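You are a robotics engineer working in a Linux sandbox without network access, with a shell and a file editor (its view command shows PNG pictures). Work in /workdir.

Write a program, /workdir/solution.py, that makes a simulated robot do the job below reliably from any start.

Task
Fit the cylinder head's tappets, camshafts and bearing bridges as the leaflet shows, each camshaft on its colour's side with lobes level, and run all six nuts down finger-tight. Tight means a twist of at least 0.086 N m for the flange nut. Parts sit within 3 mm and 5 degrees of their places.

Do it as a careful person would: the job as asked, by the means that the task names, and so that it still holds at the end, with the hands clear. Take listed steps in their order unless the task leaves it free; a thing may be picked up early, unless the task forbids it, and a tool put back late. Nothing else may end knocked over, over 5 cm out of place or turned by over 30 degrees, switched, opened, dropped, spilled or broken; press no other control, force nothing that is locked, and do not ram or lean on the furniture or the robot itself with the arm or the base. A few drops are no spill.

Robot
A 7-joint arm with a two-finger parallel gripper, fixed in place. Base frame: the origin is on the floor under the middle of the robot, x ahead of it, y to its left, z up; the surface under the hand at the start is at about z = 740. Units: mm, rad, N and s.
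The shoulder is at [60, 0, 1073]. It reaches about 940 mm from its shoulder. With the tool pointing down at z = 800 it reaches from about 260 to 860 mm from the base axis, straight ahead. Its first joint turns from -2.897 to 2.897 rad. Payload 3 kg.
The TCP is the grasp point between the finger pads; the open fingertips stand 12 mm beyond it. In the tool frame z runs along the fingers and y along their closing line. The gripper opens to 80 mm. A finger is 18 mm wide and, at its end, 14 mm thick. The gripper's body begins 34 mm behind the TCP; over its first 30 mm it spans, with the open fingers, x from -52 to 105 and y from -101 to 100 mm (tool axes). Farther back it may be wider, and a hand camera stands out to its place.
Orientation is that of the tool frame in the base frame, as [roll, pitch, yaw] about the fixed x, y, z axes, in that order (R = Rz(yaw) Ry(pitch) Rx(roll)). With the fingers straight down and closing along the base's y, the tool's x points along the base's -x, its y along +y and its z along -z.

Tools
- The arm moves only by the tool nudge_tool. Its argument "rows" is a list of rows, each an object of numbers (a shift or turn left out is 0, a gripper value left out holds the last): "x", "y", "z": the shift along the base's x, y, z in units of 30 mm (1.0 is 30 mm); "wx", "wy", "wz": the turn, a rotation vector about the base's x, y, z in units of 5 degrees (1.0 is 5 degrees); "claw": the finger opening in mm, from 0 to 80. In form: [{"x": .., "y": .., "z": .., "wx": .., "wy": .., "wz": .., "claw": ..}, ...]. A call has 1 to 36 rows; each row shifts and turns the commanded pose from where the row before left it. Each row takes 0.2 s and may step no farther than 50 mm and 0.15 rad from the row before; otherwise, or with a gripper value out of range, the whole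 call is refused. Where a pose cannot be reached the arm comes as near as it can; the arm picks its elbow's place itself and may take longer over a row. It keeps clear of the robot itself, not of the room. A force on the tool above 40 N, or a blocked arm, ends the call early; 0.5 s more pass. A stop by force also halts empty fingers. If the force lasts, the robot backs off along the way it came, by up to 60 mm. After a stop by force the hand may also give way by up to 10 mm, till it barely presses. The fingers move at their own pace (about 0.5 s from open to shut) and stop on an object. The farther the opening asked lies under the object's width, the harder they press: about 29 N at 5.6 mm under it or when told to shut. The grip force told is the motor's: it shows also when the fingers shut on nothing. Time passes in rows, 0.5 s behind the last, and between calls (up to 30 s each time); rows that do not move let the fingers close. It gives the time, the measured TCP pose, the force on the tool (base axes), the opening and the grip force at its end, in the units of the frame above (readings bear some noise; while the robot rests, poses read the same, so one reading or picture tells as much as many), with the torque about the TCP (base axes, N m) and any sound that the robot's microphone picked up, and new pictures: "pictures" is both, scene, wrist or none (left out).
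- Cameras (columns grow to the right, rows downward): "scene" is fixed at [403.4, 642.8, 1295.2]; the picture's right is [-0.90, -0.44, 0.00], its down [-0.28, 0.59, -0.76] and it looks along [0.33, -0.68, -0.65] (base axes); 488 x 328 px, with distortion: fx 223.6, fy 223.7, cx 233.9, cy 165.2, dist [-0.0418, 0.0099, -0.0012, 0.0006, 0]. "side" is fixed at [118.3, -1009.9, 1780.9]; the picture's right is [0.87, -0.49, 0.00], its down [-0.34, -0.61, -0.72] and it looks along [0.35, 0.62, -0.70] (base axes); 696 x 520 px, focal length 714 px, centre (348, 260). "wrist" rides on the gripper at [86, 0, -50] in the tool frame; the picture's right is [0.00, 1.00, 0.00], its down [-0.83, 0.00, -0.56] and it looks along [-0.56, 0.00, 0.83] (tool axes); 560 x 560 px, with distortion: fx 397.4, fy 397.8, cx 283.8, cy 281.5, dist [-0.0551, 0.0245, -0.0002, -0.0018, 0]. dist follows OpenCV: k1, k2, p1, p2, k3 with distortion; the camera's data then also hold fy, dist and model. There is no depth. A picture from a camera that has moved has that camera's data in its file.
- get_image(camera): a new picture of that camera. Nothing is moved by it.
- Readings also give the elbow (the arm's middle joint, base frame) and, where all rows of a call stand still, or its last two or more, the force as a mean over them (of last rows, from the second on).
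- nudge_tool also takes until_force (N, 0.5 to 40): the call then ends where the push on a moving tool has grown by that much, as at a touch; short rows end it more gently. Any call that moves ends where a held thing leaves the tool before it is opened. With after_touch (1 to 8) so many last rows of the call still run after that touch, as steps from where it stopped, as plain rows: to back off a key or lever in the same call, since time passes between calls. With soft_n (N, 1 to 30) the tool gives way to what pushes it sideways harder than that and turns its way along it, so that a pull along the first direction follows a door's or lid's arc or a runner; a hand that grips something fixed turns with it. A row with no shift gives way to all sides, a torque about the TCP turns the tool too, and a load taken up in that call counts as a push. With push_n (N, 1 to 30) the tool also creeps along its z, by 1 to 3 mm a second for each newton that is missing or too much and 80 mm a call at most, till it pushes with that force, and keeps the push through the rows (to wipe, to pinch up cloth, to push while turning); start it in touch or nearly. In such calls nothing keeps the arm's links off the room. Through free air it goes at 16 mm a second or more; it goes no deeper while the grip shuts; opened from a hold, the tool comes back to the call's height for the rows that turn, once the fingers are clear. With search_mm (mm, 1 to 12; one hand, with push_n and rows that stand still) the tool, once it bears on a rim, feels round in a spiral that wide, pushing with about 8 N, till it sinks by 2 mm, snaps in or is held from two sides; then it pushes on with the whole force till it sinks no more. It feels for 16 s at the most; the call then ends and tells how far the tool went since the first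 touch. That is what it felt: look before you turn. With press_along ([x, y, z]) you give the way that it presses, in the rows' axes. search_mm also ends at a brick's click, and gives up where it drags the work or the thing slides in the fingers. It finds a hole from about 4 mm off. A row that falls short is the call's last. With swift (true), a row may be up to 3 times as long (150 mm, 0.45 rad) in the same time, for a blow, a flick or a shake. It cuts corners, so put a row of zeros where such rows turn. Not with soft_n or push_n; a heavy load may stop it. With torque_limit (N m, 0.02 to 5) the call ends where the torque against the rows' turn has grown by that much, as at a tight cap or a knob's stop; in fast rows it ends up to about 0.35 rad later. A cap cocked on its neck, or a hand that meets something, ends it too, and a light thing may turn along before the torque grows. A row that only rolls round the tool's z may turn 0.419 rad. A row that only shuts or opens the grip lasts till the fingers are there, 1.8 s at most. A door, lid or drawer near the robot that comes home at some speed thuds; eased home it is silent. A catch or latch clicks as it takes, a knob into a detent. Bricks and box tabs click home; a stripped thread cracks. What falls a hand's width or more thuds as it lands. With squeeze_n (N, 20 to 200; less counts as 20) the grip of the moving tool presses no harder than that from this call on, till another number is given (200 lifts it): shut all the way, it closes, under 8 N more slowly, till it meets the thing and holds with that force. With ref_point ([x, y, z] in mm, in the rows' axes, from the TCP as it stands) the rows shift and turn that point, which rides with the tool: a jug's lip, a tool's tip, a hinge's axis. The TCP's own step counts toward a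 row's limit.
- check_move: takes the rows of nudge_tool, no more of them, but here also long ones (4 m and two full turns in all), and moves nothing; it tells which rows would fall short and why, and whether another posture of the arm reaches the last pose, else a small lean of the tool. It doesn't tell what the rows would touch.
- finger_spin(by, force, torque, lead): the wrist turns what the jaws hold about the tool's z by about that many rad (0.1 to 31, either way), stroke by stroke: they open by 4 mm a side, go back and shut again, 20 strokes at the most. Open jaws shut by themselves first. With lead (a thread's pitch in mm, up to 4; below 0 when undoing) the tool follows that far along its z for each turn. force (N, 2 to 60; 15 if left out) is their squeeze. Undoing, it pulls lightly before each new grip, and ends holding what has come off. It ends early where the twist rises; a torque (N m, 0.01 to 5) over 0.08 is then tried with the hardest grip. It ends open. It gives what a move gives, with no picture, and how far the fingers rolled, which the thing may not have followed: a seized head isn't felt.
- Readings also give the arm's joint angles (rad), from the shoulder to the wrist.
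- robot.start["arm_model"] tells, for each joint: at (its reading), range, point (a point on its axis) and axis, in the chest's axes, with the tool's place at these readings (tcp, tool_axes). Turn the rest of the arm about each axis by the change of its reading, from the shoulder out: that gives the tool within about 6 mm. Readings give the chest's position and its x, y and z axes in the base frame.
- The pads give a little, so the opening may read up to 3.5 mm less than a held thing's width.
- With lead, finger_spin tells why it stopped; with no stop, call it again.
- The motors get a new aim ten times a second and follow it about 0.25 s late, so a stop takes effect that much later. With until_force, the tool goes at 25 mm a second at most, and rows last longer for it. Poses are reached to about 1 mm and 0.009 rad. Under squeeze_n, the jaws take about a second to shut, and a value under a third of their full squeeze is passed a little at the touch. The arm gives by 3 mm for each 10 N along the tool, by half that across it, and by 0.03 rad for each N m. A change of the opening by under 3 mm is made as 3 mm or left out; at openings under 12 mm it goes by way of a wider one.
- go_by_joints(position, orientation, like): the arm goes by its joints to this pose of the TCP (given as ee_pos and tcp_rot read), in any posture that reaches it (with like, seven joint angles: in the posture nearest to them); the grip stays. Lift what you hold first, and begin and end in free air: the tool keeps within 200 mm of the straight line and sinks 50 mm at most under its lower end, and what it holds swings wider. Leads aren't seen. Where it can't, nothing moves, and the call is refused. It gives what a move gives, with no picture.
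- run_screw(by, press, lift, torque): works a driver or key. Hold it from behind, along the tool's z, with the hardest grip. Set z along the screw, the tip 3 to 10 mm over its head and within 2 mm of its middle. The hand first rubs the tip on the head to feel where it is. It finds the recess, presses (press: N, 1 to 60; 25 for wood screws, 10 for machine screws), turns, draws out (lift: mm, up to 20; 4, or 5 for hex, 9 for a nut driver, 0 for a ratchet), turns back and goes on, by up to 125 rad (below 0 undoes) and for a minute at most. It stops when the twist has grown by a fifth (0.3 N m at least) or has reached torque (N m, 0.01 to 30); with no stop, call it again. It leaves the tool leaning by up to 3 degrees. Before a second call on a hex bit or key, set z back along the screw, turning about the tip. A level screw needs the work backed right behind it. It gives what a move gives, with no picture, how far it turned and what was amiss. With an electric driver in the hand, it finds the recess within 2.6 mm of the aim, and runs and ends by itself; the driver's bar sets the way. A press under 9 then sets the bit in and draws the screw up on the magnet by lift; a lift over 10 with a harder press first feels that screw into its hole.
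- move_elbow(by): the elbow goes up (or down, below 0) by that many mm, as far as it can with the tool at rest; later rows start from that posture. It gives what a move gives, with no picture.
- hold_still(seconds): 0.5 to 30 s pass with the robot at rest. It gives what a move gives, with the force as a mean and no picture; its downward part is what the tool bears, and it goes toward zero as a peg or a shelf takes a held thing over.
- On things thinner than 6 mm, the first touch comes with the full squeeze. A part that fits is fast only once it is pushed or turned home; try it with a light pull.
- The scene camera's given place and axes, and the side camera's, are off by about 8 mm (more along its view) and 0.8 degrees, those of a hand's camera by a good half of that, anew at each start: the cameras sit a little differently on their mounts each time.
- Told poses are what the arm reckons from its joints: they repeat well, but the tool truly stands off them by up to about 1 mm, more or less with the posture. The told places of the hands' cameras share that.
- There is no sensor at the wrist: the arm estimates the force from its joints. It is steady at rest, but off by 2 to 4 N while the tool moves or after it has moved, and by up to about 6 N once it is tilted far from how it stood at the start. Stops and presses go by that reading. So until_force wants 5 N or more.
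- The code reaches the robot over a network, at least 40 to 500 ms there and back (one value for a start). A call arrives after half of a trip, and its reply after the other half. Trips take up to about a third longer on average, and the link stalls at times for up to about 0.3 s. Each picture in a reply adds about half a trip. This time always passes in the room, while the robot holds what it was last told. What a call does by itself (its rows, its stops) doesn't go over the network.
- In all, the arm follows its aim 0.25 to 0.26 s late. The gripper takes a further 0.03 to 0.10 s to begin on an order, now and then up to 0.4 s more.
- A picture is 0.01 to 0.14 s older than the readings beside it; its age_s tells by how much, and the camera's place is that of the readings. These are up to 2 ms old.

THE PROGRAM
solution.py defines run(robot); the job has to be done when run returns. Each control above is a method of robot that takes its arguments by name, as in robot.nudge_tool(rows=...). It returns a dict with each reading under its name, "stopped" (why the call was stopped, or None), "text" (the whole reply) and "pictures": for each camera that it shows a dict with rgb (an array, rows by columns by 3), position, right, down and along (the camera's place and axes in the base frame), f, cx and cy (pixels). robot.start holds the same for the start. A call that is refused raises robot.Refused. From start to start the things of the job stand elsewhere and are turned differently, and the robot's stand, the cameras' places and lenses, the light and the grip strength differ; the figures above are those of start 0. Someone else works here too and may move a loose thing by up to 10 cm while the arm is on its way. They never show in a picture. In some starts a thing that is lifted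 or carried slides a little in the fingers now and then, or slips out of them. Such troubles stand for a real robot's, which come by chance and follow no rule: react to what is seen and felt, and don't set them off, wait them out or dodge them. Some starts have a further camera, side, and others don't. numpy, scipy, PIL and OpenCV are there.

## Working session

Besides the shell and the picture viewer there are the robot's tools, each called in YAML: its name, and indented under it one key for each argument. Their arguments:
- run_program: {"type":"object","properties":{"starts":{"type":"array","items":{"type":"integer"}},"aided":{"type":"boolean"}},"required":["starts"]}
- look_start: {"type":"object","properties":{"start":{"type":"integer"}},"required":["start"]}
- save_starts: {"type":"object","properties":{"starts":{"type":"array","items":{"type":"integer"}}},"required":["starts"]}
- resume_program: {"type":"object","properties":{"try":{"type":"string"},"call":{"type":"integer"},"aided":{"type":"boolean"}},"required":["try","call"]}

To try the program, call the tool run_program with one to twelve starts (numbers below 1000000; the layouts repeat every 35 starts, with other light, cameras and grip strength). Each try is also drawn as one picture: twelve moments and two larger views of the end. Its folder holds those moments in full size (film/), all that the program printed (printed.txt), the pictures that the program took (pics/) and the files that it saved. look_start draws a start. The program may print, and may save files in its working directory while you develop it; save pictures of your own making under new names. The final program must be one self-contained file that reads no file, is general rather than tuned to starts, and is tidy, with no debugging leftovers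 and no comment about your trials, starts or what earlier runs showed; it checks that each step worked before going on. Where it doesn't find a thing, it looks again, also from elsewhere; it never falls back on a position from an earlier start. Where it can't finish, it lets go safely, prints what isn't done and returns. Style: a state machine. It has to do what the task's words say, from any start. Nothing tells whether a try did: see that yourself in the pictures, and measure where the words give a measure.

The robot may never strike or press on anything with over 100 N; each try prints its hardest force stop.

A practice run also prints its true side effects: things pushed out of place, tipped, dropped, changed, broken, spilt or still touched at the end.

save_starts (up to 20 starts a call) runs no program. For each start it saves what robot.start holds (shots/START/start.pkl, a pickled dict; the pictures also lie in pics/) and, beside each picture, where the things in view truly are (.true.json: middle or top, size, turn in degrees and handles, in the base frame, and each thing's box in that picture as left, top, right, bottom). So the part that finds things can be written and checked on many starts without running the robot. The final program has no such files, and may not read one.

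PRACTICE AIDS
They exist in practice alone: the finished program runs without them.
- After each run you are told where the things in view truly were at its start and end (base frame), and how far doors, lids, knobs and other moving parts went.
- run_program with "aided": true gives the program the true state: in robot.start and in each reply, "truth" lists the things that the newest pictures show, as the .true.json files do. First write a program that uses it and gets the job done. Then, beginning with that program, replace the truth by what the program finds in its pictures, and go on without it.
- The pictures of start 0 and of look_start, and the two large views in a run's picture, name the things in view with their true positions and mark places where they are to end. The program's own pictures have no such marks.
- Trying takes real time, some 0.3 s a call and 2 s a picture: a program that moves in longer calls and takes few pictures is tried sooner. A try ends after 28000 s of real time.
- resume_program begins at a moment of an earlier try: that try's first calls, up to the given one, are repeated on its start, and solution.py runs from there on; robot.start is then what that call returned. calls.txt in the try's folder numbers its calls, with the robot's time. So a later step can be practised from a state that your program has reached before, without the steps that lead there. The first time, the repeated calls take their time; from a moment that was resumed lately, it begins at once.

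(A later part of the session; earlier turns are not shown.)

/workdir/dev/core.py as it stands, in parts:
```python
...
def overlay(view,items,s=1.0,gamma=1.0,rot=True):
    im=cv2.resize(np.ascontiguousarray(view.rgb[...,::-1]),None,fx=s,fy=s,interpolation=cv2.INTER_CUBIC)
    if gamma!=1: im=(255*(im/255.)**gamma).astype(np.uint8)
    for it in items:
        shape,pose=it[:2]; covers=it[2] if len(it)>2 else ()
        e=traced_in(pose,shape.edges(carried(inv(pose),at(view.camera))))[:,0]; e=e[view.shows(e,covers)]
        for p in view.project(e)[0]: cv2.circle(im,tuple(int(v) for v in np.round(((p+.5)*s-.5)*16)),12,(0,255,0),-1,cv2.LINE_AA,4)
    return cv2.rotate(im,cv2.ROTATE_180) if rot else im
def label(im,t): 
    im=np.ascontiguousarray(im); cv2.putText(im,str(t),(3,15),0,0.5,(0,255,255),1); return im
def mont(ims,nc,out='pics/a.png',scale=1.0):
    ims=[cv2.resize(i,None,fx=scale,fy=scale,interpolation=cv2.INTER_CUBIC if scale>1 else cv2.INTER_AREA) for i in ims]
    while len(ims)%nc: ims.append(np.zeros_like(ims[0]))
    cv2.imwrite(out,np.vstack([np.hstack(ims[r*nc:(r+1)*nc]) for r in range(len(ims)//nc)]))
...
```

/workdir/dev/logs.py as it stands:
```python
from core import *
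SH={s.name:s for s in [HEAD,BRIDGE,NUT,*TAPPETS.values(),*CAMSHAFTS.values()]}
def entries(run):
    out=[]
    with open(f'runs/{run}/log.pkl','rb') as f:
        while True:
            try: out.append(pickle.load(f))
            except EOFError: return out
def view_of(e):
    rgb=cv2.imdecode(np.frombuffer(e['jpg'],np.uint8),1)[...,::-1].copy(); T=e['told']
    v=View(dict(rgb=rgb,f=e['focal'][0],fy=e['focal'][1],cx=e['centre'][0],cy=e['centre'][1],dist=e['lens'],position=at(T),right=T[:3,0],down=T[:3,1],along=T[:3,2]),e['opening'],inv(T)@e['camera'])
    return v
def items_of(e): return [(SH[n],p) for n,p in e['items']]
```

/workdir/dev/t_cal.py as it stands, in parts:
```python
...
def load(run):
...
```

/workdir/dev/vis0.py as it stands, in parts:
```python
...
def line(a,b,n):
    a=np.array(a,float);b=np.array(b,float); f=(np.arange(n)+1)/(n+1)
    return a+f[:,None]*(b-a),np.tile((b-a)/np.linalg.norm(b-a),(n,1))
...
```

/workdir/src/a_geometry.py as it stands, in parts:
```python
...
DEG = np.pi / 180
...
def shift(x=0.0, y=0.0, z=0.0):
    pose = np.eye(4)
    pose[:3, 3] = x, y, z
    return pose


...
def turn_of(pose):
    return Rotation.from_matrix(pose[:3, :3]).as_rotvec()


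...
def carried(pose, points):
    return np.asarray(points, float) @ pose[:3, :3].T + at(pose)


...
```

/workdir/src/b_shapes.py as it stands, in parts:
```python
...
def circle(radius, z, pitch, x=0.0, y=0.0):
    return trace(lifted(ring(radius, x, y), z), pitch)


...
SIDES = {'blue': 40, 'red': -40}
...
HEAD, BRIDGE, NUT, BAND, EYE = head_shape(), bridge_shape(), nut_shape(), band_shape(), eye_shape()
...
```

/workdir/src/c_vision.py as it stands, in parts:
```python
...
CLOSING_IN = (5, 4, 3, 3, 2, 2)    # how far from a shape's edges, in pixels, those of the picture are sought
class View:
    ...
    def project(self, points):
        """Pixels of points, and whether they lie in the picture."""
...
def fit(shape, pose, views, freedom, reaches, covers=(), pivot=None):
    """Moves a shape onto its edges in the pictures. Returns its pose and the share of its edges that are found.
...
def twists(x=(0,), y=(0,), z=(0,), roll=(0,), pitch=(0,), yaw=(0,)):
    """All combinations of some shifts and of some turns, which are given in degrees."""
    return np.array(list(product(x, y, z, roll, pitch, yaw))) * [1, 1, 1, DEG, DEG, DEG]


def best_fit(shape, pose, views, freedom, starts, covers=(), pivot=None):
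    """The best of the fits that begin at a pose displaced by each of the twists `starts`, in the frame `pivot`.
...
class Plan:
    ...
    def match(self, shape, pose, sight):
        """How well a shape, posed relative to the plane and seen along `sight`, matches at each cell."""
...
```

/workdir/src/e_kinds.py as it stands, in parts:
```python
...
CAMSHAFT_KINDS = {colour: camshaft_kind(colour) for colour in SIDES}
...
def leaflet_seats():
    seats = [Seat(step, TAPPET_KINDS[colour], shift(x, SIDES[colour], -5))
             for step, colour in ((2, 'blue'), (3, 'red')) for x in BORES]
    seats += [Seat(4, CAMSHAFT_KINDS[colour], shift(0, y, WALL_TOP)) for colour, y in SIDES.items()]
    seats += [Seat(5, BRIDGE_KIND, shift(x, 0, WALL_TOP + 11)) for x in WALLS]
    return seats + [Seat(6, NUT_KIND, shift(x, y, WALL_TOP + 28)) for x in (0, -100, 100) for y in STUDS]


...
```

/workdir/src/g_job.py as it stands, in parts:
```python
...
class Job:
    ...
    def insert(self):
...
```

```bash
cd /workdir && ./ev 014_start380 | head -30; echo; ./n 014_start369 1260 1400 150 | head -50
```

```text
143 LOST blue tappet [-151.7 63.4 45.3]
157 leads q0.81 s3.25 [-141 20 -87] t2 | q0.25 s1.69 [-101 17 37] t178 
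188 examined q0.82 s3.09 [-140.3 21 -86.4] t1 | q0.20 s1.27 [-102.2 46 36.7] t179
235 LOST blue tappet [73.3 40.9 48.5]
250 leads q0.80 s3.10 [71 40 5] t4 | q0.22 s1.43 [-39 68 12] t177 
281 examined q0.30 s1.59 [69.3 40.1 2.2] t1 | q0.25 s1.49 [31.5 40.2 1.1] t3 
301 examined q0.25 s1.31 [-72.5 93.6 -74.8] t90 | q0.22 s1.31 [-3 63.7 68.4] t179 
317 examined q0.28 s1.41 [248.4 65.3 -44.4] t91 | q0.25 s1.25 [247.6 40.2 -29.3] t92 
342 examined q0.23 s1.45 [30.7 40.3 1.2] t2 | q0.13 s1.21 [-24.2 10.4 12 ] t179 
361 examined q0.24 s1.48 [68.4 39.7 -5 ] t3 | q0.26 s1.54 [70.4 38.8 10.6] t2
383 examined 
383 == SEARCH
417 leads q0.36 s1.80 [-308 -247 -65] t177 | q0.22 s1.58 [-171 -248 -88] t176 
460 examined q0.22 s1.47 [-271.2 -251 -88.9] t177 | q0.12 s1.30 [-287 -279.2 -88 ] t179 
474 examined q0.39 s1.66 [-177.3 -290 -80.3] t92 | q0.39 s1.62 [-161.5 -297.2 -83.9] t91 
486 examined q0.38 s1.76 [-173.1 -294.7 -82.4] t90 | q0.40 s1.75 [-187.4 -288.6 -82.5] t92 
486 move blue tappet [-173.1 -294.7 -84 ] aside c7.9 [-0.1 46 -0 ] -> aside 0 [-210 -140 -83.7] [75.1 -31 0 ]
495 MISSED blue tappet [-173.1 -294.7 -84 ]
505 leads q0.38 s1.76 [-173 -295 -84] t90 | q0.46 s1.69 [-330 -246 -85] t91 
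528 examined q0.33 s1.73 [-167.1 -314.2 -84.9] t90 | q0.21 s1.58 [-205.4 -296.1 -87 ] t173 
545 examined q0.11 s1.23 [-332.8 -258.9 -87.5] t179 | q0.12 s1.22 [-345.6 -291.6 -86.9] t175
545 no way True [139.6 243.3 833.6] [105 34 0] 284.18 -0.21 [1.543, -0.691, -0.417, 2.941, -0.394, 0.822, -2.461]
561 examined q0.26 s1.61 [-330 -279 -87.5] t173 | q0.52 s1.45 [-311.3 -264.5 -83.5] t97 
577 examined 
590 examined q0.19 s1.49 [-366.8 -294.8 -87.4] t180 | q0.17 s1.38 [-334.6 -278.5 -87.2] t178 
600 no way True [114.2 300.8 975.2] [-120 4 -0] 228.70 2.01 [0.986, -0.059, 0.651, 2.824, -0.218, 0.757, -0.284]
602 examined q0.17 s1.48 [-337.3 -277.3 -87.4] t179 | q0.18 s1.42 [-367 -293.9 -87.4] t179 
616 examined q0.14 s1.45 [-260.5 -263 -87.9] t176 | q0.17 s1.39 [-246.6 -277.5 -87.2] t180 
686 == PUT_BACK
710 examined q0.84 s3.16 [-142.8 19.4 -85.9] t2 | q0.16 s1.24 [-75.8 22.1 20.4] t178 

1264 STOP the twist at the wrist rose to the torque asked for [493.5, 350.7, 904.2] [1.3, -0.7, 0.9]
1264 spin gap 2.24 [0.4 0.3 -2.2][0.1 fingers rolled: 0.559 strokes: 2 stopped: the twist at the wrist rose to the torque asked for
1265 # 158 spun
1265 move nut [148.6 -60.2 -94. ] aside c11.1 [94.7 -31. 0. ] -> aside 0.0 [175. -70. -94.] [159.9 -31. 0. ]
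1270 peek q1.00 [0.3 0.7 -0.2][0. 0. -1.5]
1270 # 159 peek
1274 down 0.00 [-0. -0.3 0. ][0.1 0. 0.2]
1274 settled [-0. -0.3 0. ][0.1 0. 0.2]
1276 grip 12.30 41.10
1277 held nut q0.97 [-3.1 -0. 2.1][-0. 1.2 0.1] w 12.30
1277 # 160 held
1279 held nut q0.98 [-3. -0.1 2.1][-0.1 1.3 0.2] w 12.30
1279 # 161 held
1283 set down [-0.1 0.2 0. ][-0.2 0.2 0.3] [-0.1, -0.2, 1.3]
1286 move nut [175. -70. -94.] fit c2.4 [60. -0. 0.] -> [100. -69. 52.] [120. -0. -0.]
1286 no way True [355.1 75.5 796.1] [60. -0. 0.] 227.67 0.01 [-0.192, 0.093, 0.356, 2.878, 1.801, 0.464, -2.824]
1286 move nut [175. -70. -94.] fit c5.4 [60. -0. 0.] -> [100. -69. 52.] [120. -0. -0.]
1286 no way True [355.1 75.5 796.1] [60. -0. 0.] 227.67 0.01 [-0.192, 0.093, 0.356, 2.878, 1.801, 0.464, -2.824]
1286 move nut [175. -70. -94.] aside c7.9 [80. -0. 0.] -> aside 0.0 [210. -70. -94.] [169.9 -0. 0. ]
1286 no way True [355.1 75.5 796.1] [80. -0. 0.] 227.67 0.36 [-0.192, 0.093, 0.356, 2.878, 1.801, 0.464, -2.824]
1286 move nut [175. -70. -94.] aside c8.3 [70. -12. -0.] -> aside 0.0 [210. -70. -94.] [159.9 -12. 0. ]
1286 no way True [355.1 75.4 796.7] [70. -12. -0.] 211.39 0.19 [-0.192, 0.093, 0.356, 2.878, 1.801, 0.464, -2.824]
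1286 move nut [175. -70. -94.] aside c8.4 [50. -12. -0.] -> aside 0.0 [210. -70. -94.] [169.9 -12. -0. ]
1286 no way True [355. 75.4 796.7] [50. -12. -0.] 203.55 -0.16 [-0.192, 0.093, 0.356, 2.878, 1.801, 0.464, -2.824]
1286 move nut [175. -70. -94.] fit c8.4 [60. -0. 0.] -> [100. -69. 52.] [120. -0. -0.]
1286 no way True [355.1 75.5 796.1] [60. -0. 0.] 227.67 0.01 [-0.192, 0.093, 0.356, 2.878, 1.801, 0.464, -2.824]
1286 move nut [175. -70. -94.] aside c8.8 [100. -12. 0.] -> aside 0.0 [210. -70. -94.] [-170.1 -12. 0. ]
1286 no way True [355.2 75.4 796.7] [100. -12. 0.] 228.20 0.71 [-0.192, 0.093, 0.356, 2.878, 1.801, 0.464, -2.824]
1286 move nut [175. -70. -94.] aside c10.7 [80. -22. 0.] -> aside 0.0 [210. -70. -94.] [169.9 -22. -0. ]
1286 no way True [355.1 75.1 797.1] [80. -22. 0.] 212.63 0.36 [-0.192, 0.093, 0.356, 2.878, 1.801, 0.464, -2.824]
1286 move nut [175. -70. -94.] aside c10.9 [80. -0. 0.] -> aside 0.0 [210. -70. -94.] [169.9 -0. 0. ]
1286 no way True [355.1 75.5 796.1] [80. -0. 0.] 227.67 0.36 [-0.192, 0.093, 0.356, 2.878, 1.801, 0.464, -2.824]
1286 move nut [175. -70. -94.] aside c11.3 [70. -31. -0.] -> aside 0.0 [210. -70. -94.] [159.9 -31. 0. ]
1286 no way True [354.9 74.8 797.4] [70. -31. -0.] 201.32 0.19 [-0.192, 0.093, 0.356, 2.878, 1.801, 0.464, -2.824]
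1286 move nut [175. -70. -94.] aside c11.3 [70. -12. -0.] -> aside 0.0 [210. -70. -94.] [159.9 -12. 0. ]
1286 no way True [355.1 75.4 796.7] [70. -12. -0.] 211.39 0.19 [-0.192, 0.093, 0.356, 2.878, 1.801, 0.464, -2.824]
1286 move nut [175. -70. -94.] aside c11.3 [110. -22. 0.] -> aside 0.0 [210. -70. -94.] [169.9 -22. -0. ]
1286 no way True [355.3 75.2 797.1] [110. -22. 0.] 245.39 0.89 [-0.192, 0.093, 0.356, 2.878, 1.801, 0.464, -2.824]
1286 move nut [154.3 -136.2 -94. ] aside c11.3 [9. 12. 0.] -> aside 0.0 [210. -70. -94.] [29.9 12. -0. ]
1286 no way True [289. 96.1 796.7] [9. 12. 0.] 211.70 -1.03 [-0.192, 0.093, 0.356, 2.878, 1.801, 0.464, -2.824]
1286 move nut [175. -70. -94.] aside c11.4 [50. -12. -0.] -> aside 0.0 [210. -70. -94.] [169.9 -12. -0. ]
1286 no way True [355. 75.4 796.7] [50. -12. -0.] 203.55 -0.16 [-0.192, 0.093, 0.356, 2.878, 1.801, 0.464, -2.824]
1286 move nut [175. -70. -94.] fit c11.4 [60. -0. 0.] -> [100. -69. 52.] [120. -0. -0.]
1286 no way True [355.1 75.5 796.1] [60. -0. 0.] 227.67 0.01 [-0.192, 0.093, 0.356, 2.878, 1.801, 0.464, -2.824]
1286 move nut [175. -70. -94.] aside c11.6 [100. -0. 0.] -> aside 0.0 [210. -70. -94.] [-170.1 -0. 0. ]
1286 no way True [355.1 75.5 796.1] [100. -0. 0.] 227.67 0.71 [-0.192, 0.093, 0.356, 2.878, 1.801, 0.464, -2.824]
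1286 move nut [175. -70. -94.] aside c11.6 [40. -0. -0.] -> aside 0.0 [210. -70. -94.] [129.9 -0. -0. ]
1286 no way True [355.1 75.5 796.1] [40. -0. -0.] 227.67 -0.34 [-0.192, 0.093, 0.356, 2.878, 1.801, 0.464, -2.824]
1286 move nut [175. -70. -94.] aside c12.5 [90. -12. 0.] -> aside 0.0 [210. -70. -94.] [179.9 -12. -0. ]
1286 no way True [355.1 75.4 796.7] [90. -12. 0.] 222.13 0.54 [-0.192, 0.093, 0.356, 2.878, 1.801, 0.464, -2.824]
```

```bash
cd /workdir && cat dev/v.py; python3 - <<'E'
import json,glob
d=json.load(open(sorted(glob.glob('shots/0/pics/*side.true.json'))[0]))
print(type(d), d.keys() if isinstance(d,dict) else '')
t=d if isinstance(d,list) else d.get('things')
for x in t:
    if 'cam' in x['name']: print(x)
E
for s in 355 377 381 358 363 369 373 380; do grep -m1 " grip " runs/014_start$s/notes.txt; done; ls runs/014_start355 runs/014_start355/film | head -40
```

```text
from logs import *
# v.py [-s scale] [-c cols] [-z half] [-n] run:idx,idx ...
a=sys.argv[1:]; sc=0.8; nc=4; zoom=None; draw=True; ims=[]
while a[0][0]=='-':
    o=a.pop(0)
    if o=='-n': draw=False
    elif o=='-s': sc=float(a.pop(0))
    elif o=='-c': nc=int(a.pop(0))
    elif o=='-z': zoom=float(a.pop(0))
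for spec in a:
    run,idx=spec.split(':'); E=entries(run)
    for i in ([k for k,e in enumerate(E) if e['tag']==idx] if idx.isalpha() else map(int,idx.split(','))):
        e=E[i]; v=view_of(e); it=items_of(e)
        im=crop(v,it,at(it[-1][1]) if it else at(v.tool),zoom,560,draw=draw) if zoom else overlay(v,it if draw else [],gamma=0.75)
        ims.append(label(cv2.resize(im,None,fx=sc,fy=sc,interpolation=cv2.INTER_AREA),f'{run} {i} {e["tag"]} {e["t"]:.0f}'))
mont(ims,min(nc,len(ims)))
<class 'dict'> dict_keys(['time_s', 'things'])
{'name': 'blue inlet camshaft', 'centre': [601.0, -407.0, 781.0], 'size': [249.0, 57.0, 57.0], 'yaw': -78.0, 'tilt': 0, 'foot_top_z': [753.0, 810.0], 'box': [358, 316, 473, 420]}
{'name': 'red exhaust camshaft', 'centre': [674.0, -393.0, 781.0], 'size': [249.0, 57.0, 57.0], 'yaw': -78.0, 'tilt': 1, 'foot_top_z': [753.0, 810.0], 'box': [388, 296, 502, 395]}
87 grip 31.00 25.90
89 grip 30.90 23.90
94 grip 31.10 34.90
89 grip 30.80 41.60
86 grip 30.80 43.30
89 grip 30.80 41.00
87 grip 31.10 28.40
88 grip 31.00 26.20
runs/014_start355:
calls.txt
film
film.png
log.pkl
notes.txt
pics
printed.txt
solution.py

runs/014_start355/film:
00_0s.png
01_43s.png
02_108s.png
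03_155s.png
04_232s.png
05_324s.png
06_504s.png
07_729s.png
08_1056s.png
09_1313s.png
10_1561s.png
11_1767s.png
```

```bash
cd /workdir && cat dev/logs.py | head -40; cat > dev/t_roll.py <<'E'
from logs import *
import glob,os
for run in sys.argv[1:]:
    last={}; out=[]
    for e in entries(run):
        if not e['truth']: continue
        T=e['truth'] if isinstance(e['truth'],list) else e['truth'].get('things',[])
        for t in T:
            if 'camshaft' in t['name'] and abs(t['centre'][2]-864)<2:
                k=t['name'][0]
                if last.get(k)!=t['tilt']: out.append(f"{e['t']:.0f}{e['tag'][:3]}:{k}{t['tilt']}")
                last[k]=t['tilt']
    print(run,' '.join(out)[:400])
E
python3 dev/t_roll.py $(ls runs | grep -E "^01[1-3]|^00[4-8]"); for r in runs/013*; do grep -E "inspect (blue|red)" $r/notes.txt | sed "s|^|${r#runs/} |"; done
```

```text
from core import *
SH={s.name:s for s in [HEAD,BRIDGE,NUT,*TAPPETS.values(),*CAMSHAFTS.values()]}
def entries(run):
    out=[]
    with open(f'runs/{run}/log.pkl','rb') as f:
        while True:
            try: out.append(pickle.load(f))
            except EOFError: return out
def view_of(e):
    rgb=cv2.imdecode(np.frombuffer(e['jpg'],np.uint8),1)[...,::-1].copy(); T=e['told']
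    v=View(dict(rgb=rgb,f=e['focal'][0],fy=e['focal'][1],cx=e['centre'][0],cy=e['centre'][1],dist=e['lens'],position=at(T),right=T[:3,0],down=T[:3,1],along=T[:3,2]),e['opening'],inv(T)@e['camera'])
    return v
def items_of(e): return [(SH[n],p) for n,p in e['items']]
013_start106 2671 inspect blue camshaft q0.17 [ 0.1 -0.3  1. ][-1.6  0.2 -0.2]
013_start106 2671 inspect red camshaft q0.66 [-0.3  0.  -0.1][0.7 0.  0. ]
013_start142 3153 inspect blue camshaft q0.15 [ 0.  -0.2  0.6][2.6 0.6 0. ]
013_start142 3153 inspect red camshaft q0.73 [-1.5 -0.2 -0.7][-5.8  0.3  0. ]
013_start178 2233 inspect blue camshaft q0.80 [0.4 0.1 0. ][ 0.7 -0.  -0.1]
013_start178 2233 inspect red camshaft q0.77 [ 0.2  0.1 -0.2][-1.3 -0.   0. ]
013_start214 3309 inspect blue camshaft q0.71 [-0.3  0.1 -0.5][ 5.3  0.1 -0.1]
013_start214 3309 inspect red camshaft q0.67 [ 0.5  0.1 -0.3][-1.6  0.1 -0.1]
013_start250 2009 inspect blue camshaft q0.78 [-0.3 -0.3  0.6][-1.4 -0.1 -0. ]
013_start250 2009 inspect red camshaft q0.78 [0.1 0.  0.4][-1.2 -0.1 -0. ]
013_start286 3124 inspect blue camshaft q0.81 [-1.1  0.2 -0.3][ 8.4  0.1 -0. ]
013_start286 3124 inspect red camshaft q0.14 [-0.   0.5 -0.5][-2.8  0.3  0. ]
013_start322 2514 inspect blue camshaft q0.19 [ 0.1 -0.4  1.2][-3.6  0.3 -0.2]
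013_start322 2514 inspect red camshaft q0.11 [-0.5  0.  -1.8][ 2.5 -0.3 -0.1]
013_start70 1759 inspect blue camshaft q0.76 [-0.1  0.2 -0.3][0.2 0.2 0. ]
013_start70 1759 inspect red camshaft q0.13 [0.5 0.2 1.7][-2.3  0.5 -0. ]Traceback (most recent call last):
  File "/workdir/dev/t_roll.py", line 6, in <module>
    if not e['truth']: continue
           ~^^^^^^^^^
TypeError: list indices must be integers or slices, not str
```

```bash
cd /workdir && python3 - <<'E'
import re
s=open('dev/t_roll.py').read().replace("if not e['truth']: continue","if not isinstance(e,dict) or not e.get('truth'): continue")
open('dev/t_roll.py','w').write(s)
E
python3 dev/t_roll.py $(ls runs | grep -E "^013"); for r in runs/013*; do grep -B1 -A0 -E "verify q" $r/notes.txt | grep -c x >/dev/null; done; python3 dev/v.py -s 0.9 -c 2 014_start355:inspect
```

```text
013_start106 1717ver:r1 1986aga:r2
013_start142 
013_start178 1064ver:b1 1096ver:r1
013_start214 
013_start250 1176ver:r0 1296ver:b2
013_start286 835ver:b2 871aga:b7
013_start322 
013_start70 686ver:b0 1006aga:b1
```

View /workdir/pics/a.png

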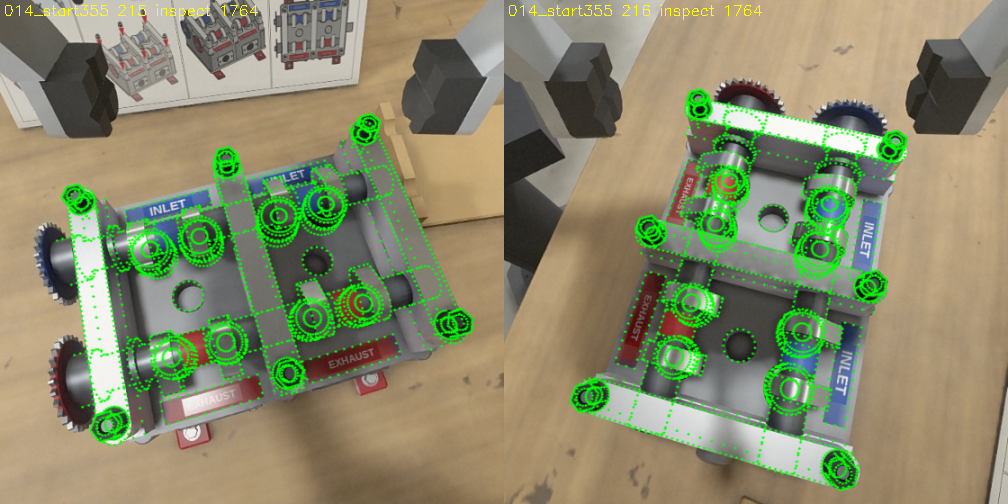

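```bash
cd /workdir && ./n 014_start380 128 290 135 | grep -v "  #" | grep -vE "^[0-9]+ (#|head|settled|down)" | head -70; grep -E "#.*(again|examine|align|held)" runs/014_start380/notes.txt | awk '$1>225 && $1<285' | tr '\n' ';'
```

```text
133 peek q0.81 [1. 0.2 0.4][0. 0. 0.]
140 grip 31.20 25.70
141 held blue tappet q0.82 [0.5 0.2 -0. ][0.1 -0.6 0. ] w 31.20
143 STOP stopped in row 4: the held thing left the tool; the commanded pose is now the measured one [486.2, 344.8, 897.7] [-0.6, -0.2, 
143 LOST blue tappet [-151.7 63.4 45.3]
157 have bridge 3 [-389. -127.]1.53 [-141. -81.]1.48 [-353. -302.]1.16 [-280. -94.]1.57
157 have blue tappet 2 [-234. 223.]1.51
157 leads q0.81 s3.25 [-141. 20. -87.] t2 | q0.25 s1.69 [-101. 17. 37.] t178 | q0.24 s1.66 [-228. 209. -64.] t4 | q0.30 s1.57 [69. 93. 
188 examined q0.82 s3.09 [-140.3 21. -86.4] t1 | q0.20 s1.27 [-102.2 46. 36.7] t179
188 move blue tappet [-233.7 223. -87. ] fit c4.9 [-30. -27. 0.] -> [69. 40. -5.] [0. -27. -0.]
199 peek q0.81 [0.6 0.5 1. ][0. 0. 0.]
205 grip 31.20 25.60
207 held blue tappet q0.87 [-0.3 -0.1 0.1][-0.4 -1.2 -0. ] w 31.20
214 held blue tappet q0.75 [-1.3 0. 1.1][-0.3 -0.4 -0. ] w 31.20
214 align [1.9 0.9 -1.6][-0.3 -0.8 -0.1] 2.44
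215 held blue tappet q0.73 [-1.2 0.1 0.9][-0.1 0.3 0. ] w 31.20
215 align [0.1 -0.2 1.1][0. -0.8 0.3] 0.67
217 held blue tappet q0.73 [-0. 0.3 -0.1][-0.1 -1.4 -0. ] w 31.20
217 align [-1.1 -0.3 0.7][-0.3 1.8 -0.1] 0.94
218 held blue tappet q0.70 [-1.8 0.1 1.4][0.2 -0.7 -0. ] w 31.20
218 align [1.9 0.4 -1.5][-0.1 -0.4 0.2] 2.29
223 insert gap 17.03 [-7.1 0.6 -15.5][-0. 0.3 0.3] [0.2, -0.4, -0.2]
232 STOP stopped in row 5: it sank and bears again, or is held from two sides; the commanded pose is now the measured one [627.4, 171.5
232 search gap 8.53 [-7.7 1.1 -5.7][0.6 0.2 -0.3] stopped in row 5: it sank and bears again, or is held from two sides; the commanded p
235 verify q0.27 [-0.4 0.3 3.1][-0. -0.8 0. ]
235 LOST blue tappet [73.3 40.9 48.5]
250 have bridge 3 [-389. -127.]1.53 [-141. -81.]1.48 [-353. -302.]1.16 [-280. -94.]1.57
250 have blue tappet 2 [-140. 21.]3.09
250 leads q0.80 s3.10 [71. 40. 5.] t4 | q0.22 s1.43 [-39. 68. 12.] t177 | q0.19 s1.37 [241. 7. -87.] t5 | q0.13 s1.32 [3. 13. 35.] t177
281 examined q0.30 s1.59 [69.3 40.1 2.2] t1 | q0.25 s1.49 [31.5 40.2 1.1] t3 | q0.14 s1.24 [76.6 8.6 11.2] t177 | q0.17 s1.21 [86.7 69.
250   # 44 again;250   # 45 again;250   # 46 again;281   # 47 examine;281   # 48 examine;281   # 49 examine;
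```

```bash
cd /workdir && grep -E "  #" runs/014_start380/notes.txt | awk '$1>210 && $1<240' | tr '\n' ';'; python3 dev/v.py -s 0.6 -c 4 -z 45 -n 014_start380:42,43,44,45,46,47,48,49
```

```text
214   # 35 held;214   # 36 align;215   # 37 held;215   # 38 align;217   # 39 held;217   # 40 align;218   # 41 held;218   # 42 align;235   # 43 verify;
```

View /workdir/pics/a.png

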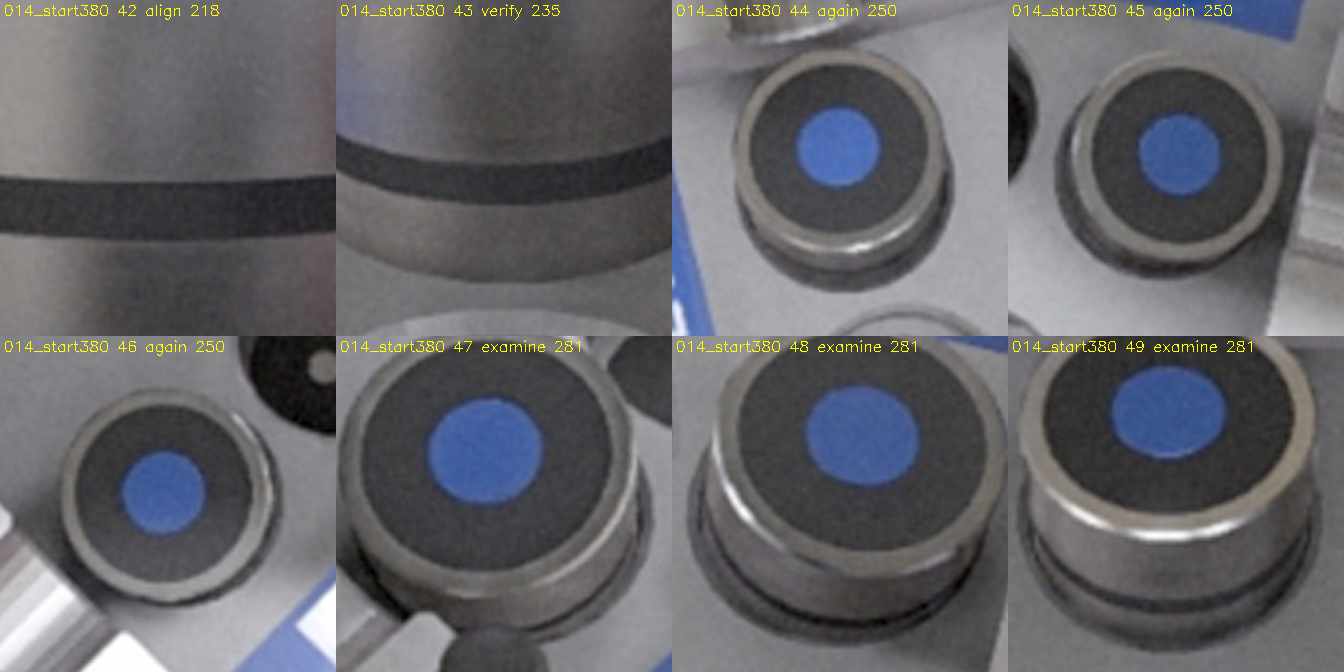

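```bash
cd /workdir && cat > dev/t_ins.py <<'E'
import re,glob,sys,collections
rows=[]
for f in sorted(sum((glob.glob(f'runs/{p}*/notes.txt') for p in sys.argv[1:]),[])):
    cur=None
    for l in open(f):
        m=re.match(r'(\d+) move (.*?) \[(.*?)\] (\w+) c\S+ \[(.*?)\] -> (aside)?',l)
        if m: cur=None if m[6] else dict(run=f.split('/')[1],t=m[1],kind=m[2].split()[-1],pitch=round(float(m[5].split()[1])),n=0,search=0,held=[]); cur and rows.append(cur)
        elif cur:
            w=l.split()
            if w[1]=='align': cur['n']+=1
            if w[1]=='insert': cur['gap']=float(w[3])
            if w[1]=='search': cur['search']+=1
            if w[1]=='held': cur['held'].append([float(x) for x in re.findall(r'-?\d+\.?\d*',l[l.index('['):l.index(' w ')])])
import numpy as np
g=collections.defaultdict(list)
for r in rows:
    if 'gap' in r: g[r['kind'],r['pitch'] if abs(r['pitch'])>7 else 0].append(r)
for k in sorted(g):
    R=g[k]; h=np.array([r['held'][-1] for r in R]); sp=np.array([np.ptp(np.array(r['held']),axis=0) for r in R])
    print(k,len(R),'aligns %.1f'%np.mean([r['n'] for r in R]),'search',[(r['run'][-3:],r['t']) for r in R if r['search']],'x %.1f±%.1f z %.1f±%.1f spreadx %.1f'%(h[:,0].mean(),h[:,0].std(),h[:,2].mean(),h[:,2].std(),sp[:,0].mean()))
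E
python3 dev/t_ins.py 014 013 010
```

```text
Traceback (most recent call last):
  File "/workdir/dev/t_ins.py", line 11, in <module>
    if w[1]=='insert': cur['gap']=float(w[3])
                                  ~~~~~^^^^^^
ValueError: could not convert string to float: 'gap'
```

```bash
cd /workdir && for s in 355 358 363 369 373 377 381; do echo "--- $s"; ./ev 014_start$s 0 99999 120 | grep -vE "aside|no way" | head -14; done; grep -E "STOP" runs/014_start381/notes.txt | grep -v "twist at" | cut -c1-220
```

```text
--- 355
186 LOST red tappet [-319.8 76.4 -34.8]
201 leads q0.46 s1.99 [-365 46 -86] t91 | q0.29 s1.94 [-149 88 -64] t7 
232 examined q0.67 s2.64 [-368.4 46.4 -85.5] t90
268 examined q0.75 s2.86 [-385.7 34.6 -85.8] t90
307 examined q0.81 s3.22 [-386 33.8 -86.9] t1
504 LOST red camshaft [0.2 -40.3 99.4]
519 leads q0.77 s2.66 [1 -40 24] t11
560 examined q0.78 s2.69 [0.9 -39.8 24.2] t10 | q0.28 s1.39 [-149.7 -16.8 -1.1] t90 
--- 358
236 LOST red tappet [-251.7 52.8 -59.4]
251 leads q0.79 s3.25 [-252 53 -87] t3 | q0.15 s1.48 [-347 -69 -64] t176 
284 examined q0.78 s3.11 [-251.3 52.4 -86.9] t0
--- 363
1509 undo gap 7.55 21.30 None
1509 LOST nut [-100.3 68.9 59.6]
1523 leads q0.59 s2.45 [-100 69 56] t0 | q0.59 s2.12 [-88 -65 6] t98 
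1553 examined q0.68 s2.37 [-100.3 68.8 53.2] t1 | q0.52 s1.77 [-73.2 91.9 -82.5] t99 
--- 369
203 MISSED red tappet [-217.2 -79.7 -87 ]
217 leads 
333 leads 
--- 373
149 MISSED blue tappet [-150.5 45.3 -87 ]
162 leads 
313 leads 
866 undo gap 7.28 21.50 None
866 LOST nut [0.6 68 59.4]
880 leads q0.60 s2.15 [182 6 -94] t112 | q0.48 s2.13 [0 68 58] t1 
907 examined q0.35 s1.53 [215 4.1 -94.9] t95 | q0.34 s1.35 [179.5 5.4 -93.1] t113 
926 examined q0.47 s2.03 [0.4 69.1 58.7] t1 | q0.43 s1.76 [24.4 72.6 5.6] t101 
1093 undo gap 8.72 21.50 None
1093 LOST nut [0.7 67.8 60.7]
1116 leads q0.64 s2.14 [25 -67 8] t103 | q0.45 s2.10 [1 69 58] t2 
1145 examined q0.45 s1.94 [27.7 -71.3 7.4] t99 | q0.44 s1.66 [16.8 -35.9 42 ] t102 
1164 examined q0.50 s2.00 [0.6 68.9 56.8] t3 | q0.44 s1.72 [25 73.1 6.4] t101 
1324 undo gap 6.90 21.50 None
--- 377
337 leads 
463 == SEARCH
486 leads 
497 MISSED bridge [-370.9 -87.8 -89 ]
509 leads 
948 undo gap 6.95 21.30 None
948 LOST nut [1.2 68.8 59 ]
962 leads q0.50 s2.11 [0 69 57] t2 | q0.54 s2.00 [-16 -41 43] t102 
992 examined q0.47 s1.95 [-0 69 54.9] t0 | q0.60 s1.88 [10.4 73.8 6.9] t97 
1010 examined q0.65 s1.99 [-21.5 -51 15.9] t100 | q0.32 s1.55 [-26.3 -72.3 5.9] t97 
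1029 examined q0.48 s1.98 [76.2 -28.8 13.9] t99 | q0.54 s1.83 [84.9 -49.6 6.1] t99 
1056 examined q0.57 s2.14 [0.3 69.1 54.6] t1 | q0.46 s1.67 [11.1 69 6 ] t104 
1693 MISSED nut [173.9 0.5 -95 ]
1705 leads 
--- 381
360 leads 
882 STOP stopped in row 1: the force on the tool passed its limit at 51 N (the readings are from after the stop); the co
882 STOP stopped in row 1: the force on the tool passed its limit at 51 N (the readings are from after the stop); the commanded pose is now the measured one [313.1, 95.5, 755.7] [-0.7, 0.0, -1.9]
919 STOP stopped in row 5: it sank and bears again, or is held from two sides; the commanded pose is now the measured one [356.6, 450.3, 908.9] [-0.8, 0.7, -0.1]
```

```bash
cd /workdir && sed -i "s/if w\[1\]=='insert': cur\['gap'\]=float(w\[3\])/if w[1]=='insert': cur['gap']=float(w[w.index('gap')+1])/" dev/t_ins.py && python3 dev/t_ins.py 014 013; ./n 014_start381 866 925 140 | grep -vE "^[0-9]+ (#|head)"; ./n 014_start369 196 220 150 | grep -vE "^[0-9]+ (#|head)"; ./n 014_start377 440 515 150 | grep -vE "^[0-9]+ (#|head)" | tail -16
```

```text
('bridge', -12) 5 aligns 1.8 search [('363', '406')] x 0.4±0.9 z 1.1±1.1 spreadx 0.2
('bridge', 0) 35 aligns 2.5 search [('286', '2100'), ('286', '2232')] x -0.1±1.1 z -0.1±1.8 spreadx 0.5
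('bridge', 9) 1 aligns 3.0 search [] x -2.6±0.0 z -1.8±0.0 spreadx 0.1
('bridge', 12) 1 aligns 2.0 search [] x -1.5±0.0 z 0.8±0.0 spreadx 0.1
('bridge', 13) 1 aligns 1.0 search [] x -0.5±0.0 z 0.4±0.0 spreadx 0.1
('bridge', 16) 1 aligns 3.0 search [] x -0.4±0.0 z 2.2±0.0 spreadx 0.1
('camshaft', -10) 1 aligns 3.0 search [] x 2.9±0.0 z 4.5±0.0 spreadx 1.8
('camshaft', -8) 1 aligns 3.0 search [] x 0.8±0.0 z 1.6±0.0 spreadx 0.0
('camshaft', 0) 25 aligns 3.4 search [('142', '1832'), ('142', '2123'), ('355', '456')] x 0.6±0.9 z 1.4±1.6 spreadx 0.4
('nut', 0) 64 aligns 2.5 search [('373', '1475'), ('381', '892')] x 0.1±0.7 z 0.3±0.9 spreadx 0.4
('tappet', -35) 3 aligns 3.0 search [] x 0.5±0.5 z -1.6±0.8 spreadx 0.5
('tappet', -27) 4 aligns 5.5 search [('380', '188'), ('380', '616'), ('380', '710'), ('380', '832')] x -2.2±1.8 z -1.7±2.3 spreadx 3.1
('tappet', -19) 7 aligns 2.6 search [('322', '807')] x 0.0±0.5 z -0.3±0.7 spreadx 0.3
('tappet', -10) 5 aligns 2.2 search [] x -0.5±0.7 z 1.0±0.9 spreadx 0.5
('tappet', 0) 91 aligns 2.3 search [] x -0.1±0.8 z 0.2±1.0 spreadx 0.3
('tappet', 10) 2 aligns 1.5 search [] x 0.4±0.2 z 0.6±0.4 spreadx 0.2
('tappet', 19) 1 aligns 2.0 search [] x -1.2±0.0 z 0.5±0.0 spreadx 0.3
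('tappet', 27) 1 aligns 4.0 search [] x -0.4±0.0 z -0.4±0.0 spreadx 0.2
866 move nut [254.7 -110.7 -94. ] aside c7.6 [161.1 -12. -0. ] -> aside 0.0 [245. -70. -94.] [-120. -12. 0.]
872 peek q0.92 [-0.4 0. -1.1][0. 0. -11.8]
872 move nut [254.9 -111.1 -95.1] aside c7.0 [149.3 -12. -0. ] -> aside 0.0 [245. -70. -94.] [-120. -12. 0.]
875 peek q0.93 [-0.5 0.8 -0.6][0. 0. -2.4]
880 down 0.00 [-0.6 0.1 -0.6][0.1 -0.1 -0.1]
880 settled [0.4 -0.4 0.2][0.1 0. -0.2]
882 STOP stopped in row 1: the force on the tool passed its limit at 51 N (the readings are from after the stop); the commanded pose is now 
882 grip 12.40 35.00
883 held nut q0.89 [-0.4 0.2 -0.6][-0. 0.5 0. ] w 12.40
885 held nut q0.83 [-0.2 0.3 -0.7][-0.1 0.7 0.1] w 12.40
889 set down [-0.5 -0. 1. ][0.1 0.2 -0. ] [0.4, -0.6, -0.5]
892 move nut [245. -70. -94.] fit c2.1 [150. -0. 0.] -> [-100. -69. 52.] [-60. -0. 0.]
893 peek q0.86 [0.6 0.2 -1. ][0. 0. -0.4]
898 down 0.00 [0.1 -0.1 -1.5][0.2 -0.2 -0.4]
899 settled [-0.2 -0.1 -0. ][0.2 -0.2 -0.4]
900 grip 12.40 35.40
901 held nut q0.72 [-0.2 0.3 0.3][-0. 1. -0.] w 12.40
907 held nut q0.47 [-0.4 0.3 0.5][-0.1 1.2 -0. ] w 12.40
907 align [1.9 0.1 1.5][-0.2 0.1 0.1] 1.86
909 held nut q0.47 [-0.3 0.4 0.4][-0.1 0.8 -0. ] w 12.40
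909 align [-0.5 0.5 0.3][0.1 0. 0.1] 0.71
910 held nut q0.44 [-0.3 0.4 0.4][-0.1 0.9 -0. ] w 12.40
910 align [-0. -0.5 0.4][0.1 -0.1 0. ] 0.52
914 insert gap 8.85 [0.4 0.3 -8.9][-0.1 0. -0.1] [-0.5, 1.0, -0.5]
919 STOP stopped in row 5: it sank and bears again, or is held from two sides; the commanded pose is now the measured one [356.6, 450.3, 908
919 search gap 6.15 [0.4 0.6 -6.2][-0.3 -0.7 -0.1] stopped in row 5: it sank and bears again, or is held from two sides; the commanded pose 
197 insert gap 9.48 [1.1 0.3 -9.5][0.2 -0.1 0.1] [2.4, -0.1, 0.7]
199 verify q0.96 [0.3 -0.2 -0.5][0.6 0.4 0. ]
199 move red tappet [-217.2 -79.7 -87. ] fit c1.2 [60. -0. -0.] -> [-31. -40. -5.] [-180. -0. 0.]
203 peek q0.00 [0.6 0.4 0. ][0. 0. 0.]
203 MISSED red tappet [-217.2 -79.7 -87. ]
217 have bridge 3 [-147. -33.]1.54 [131. -237.]1.26 [-333. -91.]1.60 [-280. -90.]1.57
217 leads 
217 move red tappet [-213.8 -163. -87. ] fit c1.2 [-135. -0. -0.] -> [-31. -40. -5.] [-180. -0. 0.]
447 held bridge q0.75 [0.2 -0.3 0.3][0. -0.3 0. ] w 17.90
453 held bridge q0.74 [0.1 -0.3 -1.6][0. -0.2 -0.1] w 17.90
453 align [1.3 -1.2 4.2][-0.2 -0.3 0.1] 1.80
454 held bridge q0.77 [0.2 -0.3 -1.4][0.1 -0. -0.1] w 17.90
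454 align [0.4 0.4 -0.4][0.2 -0.2 0.2] 0.57
460 insert gap 1.16 [0.2 -1.3 -1.2][0.1 -0.4 0.1] [-1.1, 0.1, 5.7]
463 verify q0.77 [0.3 -0.3 0.6][-0.3 0. -0. ]
486 have bridge 1 [-371. -88.]1.59 [-78. -241.]1.20
486 leads 
486 move bridge [-370.9 -87.8 -89. ] fit c2.8 [23.5 -0. -0. ] -> [-100. 0. 35.] [90. -0. 0.]
497 peek q0.00 [-0. -0. 0.][0. 0. 0.]
497 MISSED bridge [-370.9 -87.8 -89. ]
509 have bridge 1 [-78. -241.]1.20 [-279. -104.]1.54
509 leads 
509 move bridge [-278.5 -103.6 -89. ] fit c2.8 [-156.4 -0. -0. ] -> [-100. 0. 35.] [90. -0. 0.]
513 peek q0.77 [-0.1 -1.3 0.3][0. 0. -0.2]
```

```bash
cd /workdir && cat > dev/t_cr.py <<'E'
from logs import *
# camshaft roll in each later picture
for run in sys.argv[1:]:
    E=[e for e in entries(run) if isinstance(e,dict)]
    head=[e['head'] for e in E if 'head' in e][-1]
    seats=leaflet_seats(); on=False; out={'blue':[], 'red':[]}; nb=0
    for e in E:
        n=e['items'][0][0] if e['items'] else ''
        if e['tag']=='verify' and 'camshaft' in n: on=True
        if not on or e['tag'] not in ('verify','spun','inspect'): continue
        v=view_of(e)
        cov=[(s.kind.shape,head@s.pose) for s in seats if s.step==4 or (s.step==5 and 'camshaft' not in n)]
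        h,q=fit(HEAD,head,[v],(1,1,0.7,0,0,0.002),CLOSING_IN,cov)
        for c in SIDES:
            k=CAMSHAFT_KINDS[c]; p0=h@shift(0,SIDES[c],24)
            covers=[(HEAD,h)]+[x for x in cov if x[0] is not k.shape]
            p,q=best_fit(k.shape,p0,[v],(2,0.3,0.3,0.15,0.002,0.002),twists(roll=(0,-6,6)),covers)
            out[c].append(f"{e['t']:.0f}{e['tag'][0]}{n[:2]}:{turn_of(inv(p0)@p)[0]/DEG:.1f}" if q>0.5 else '-')
    for c in out: print(run[-3:],c,' '.join(out[c]))
E
python3 dev/t_cr.py 014_start355 014_start377 014_start381 014_start358 014_start363
```

```text
355 blue 456vbl:-2.1 504vre:-7.9 617vre:-6.5 648vbr:-6.4 676vbr:-5.6 704vbr:-5.7 887s:-5.4 1057s:-7.8 1216s:-6.5 1387s:-7.8 1562s:-5.8 1757s:-4.6 1764ihe:-4.7 1764ihe:-6.4
355 red - 504vre:11.5 617vre:-0.2 648vbr:-0.1 676vbr:0.4 704vbr:-1.5 887s:-0.3 1057s:-0.7 1216s:-1.5 - 1562s:-1.8 - 1764ihe:-1.3 1764ihe:-2.3
377 blue 370vbl:-2.6 398vre:-1.0 435vbr:1.0 463vbr:1.2 538vbr:1.0 705s:-4.1 1140s:1.1 - 1471s:0.2 1642s:1.3 1952s:-1.5 1960ihe:1.7 1960ihe:1.1
377 red - 398vre:-1.8 435vbr:2.2 463vbr:-2.8 538vbr:-5.2 705s:-4.0 - 1308s:-4.8 1471s:-2.9 - - 1960ihe:-3.7 1960ihe:-5.4
381 blue 396vbl:-1.2 426vre:-1.3 456vbr:1.1 486vbr:-0.4 515vbr:2.0 690s:-1.4 866s:-1.4 - 1260s:-1.7 1455s:0.9 - 1646ihe:4.1 1646ihe:-1.8
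381 red - 426vre:-1.8 456vbr:-0.9 486vbr:2.4 515vbr:-1.6 690s:-0.6 866s:-1.9 1058s:-0.8 - 1455s:-1.1 1638s:-0.6 1646ihe:-0.9 1646ihe:-3.6
358 blue 383vbl:-1.8 412vre:-1.4 441vbr:0.3 470vbr:1.6 515vbr:0.5 686s:1.1 855s:0.8 - 1181s:-1.7 1354s:3.2 1546s:1.4 1556ihe:2.6 1556ihe:0.1
358 red - 412vre:-1.8 441vbr:0.5 470vbr:2.5 515vbr:-2.4 686s:0.5 - 1020s:-2.1 - - 1546s:-1.2 1556ihe:-0.9 1556ihe:-1.5
363 blue 313vbl:-1.9 345vre:-2.5 374vbr:0.7 401vbr:1.5 432vbr:2.0 602s:1.0 - 934s:2.1 1106s:0.3 1262s:2.9 1628s:-1.4 1635ihe:2.6 1635ihe:-0.3
363 red - 345vre:-2.7 374vbr:0.1 401vbr:1.2 432vbr:-2.3 602s:-0.2 774s:-2.0 - 1106s:0.2 - - 1635ihe:-0.7 1635ihe:-2.8
```

```bash
cd /workdir && python3 - <<'E'
import sys; sys.path.insert(0,'dev')
from logs import *
E=[e for e in entries('014_start358') if isinstance(e,dict)]
ims=[]
for i,e in enumerate(E):
    n=e['items'][0][0] if e['items'] else ''
    if (e['tag']=='verify' and n in('red camshaft',)) or (e['tag']=='verify' and n=='bridge' and len(ims)<3) or (e['tag']=='peek' and n=='blue camshaft'):
        v=view_of(e); ims.append(label(overlay(v,[],gamma=0.7),f'{i} {e["tag"]} {n}'))
mont(ims[:4],2)
E
```

```text
(no output)
```

View /workdir/pics/a.png

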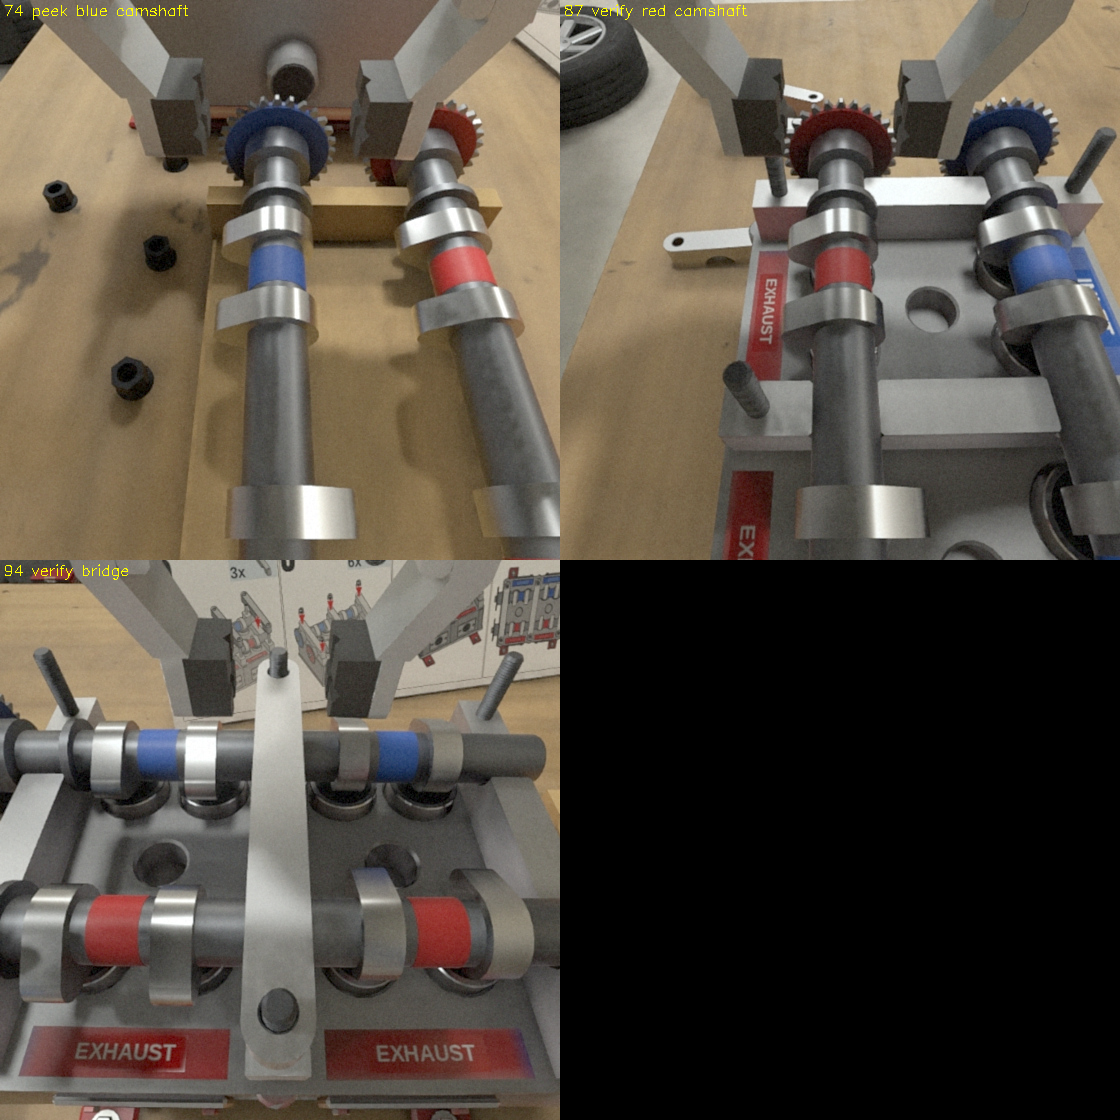

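```bash
cd /workdir && cat > dev/t_sp.py <<'E'
from logs import *
def face(v,p,x,half=36,n=300):
    g=np.linspace(-half,half,n); P=np.stack(np.broadcast_arrays(x,g[None,:],-g[:,None]),-1).astype(float)
    px=v.project(carried(p,P))[0].astype(np.float32)
    im=cv2.remap(v.rgb,px,None,cv2.INTER_CUBIC); return (255*(im/255.)**0.7).astype(np.uint8)
if __name__=='__main__':
  ims=[]
  for run in ('014_start358','014_start355'):
    E=[e for e in entries(run) if isinstance(e,dict)]
    for i,e in enumerate(E):
        n=e['items'][0][0] if e['items'] else ''
        if e['tag'] in('verify','peek') and 'camshaft' in n:
            v=view_of(e); p=e['items'][0][1]
            im=np.ascontiguousarray(face(v,p,-127))
            for r in (25,28.5): cv2.circle(im,(150,150),int(r/36*150),(0,255,0),1)
            cv2.line(im,(150,0),(150,60),(255,255,0),1)
            ims.append(label(im,f'{i} {e["tag"]} {n[0]}'))
  mont(ims[:8],4)
E
python3 dev/t_sp.py
```

```text
(no output)
```

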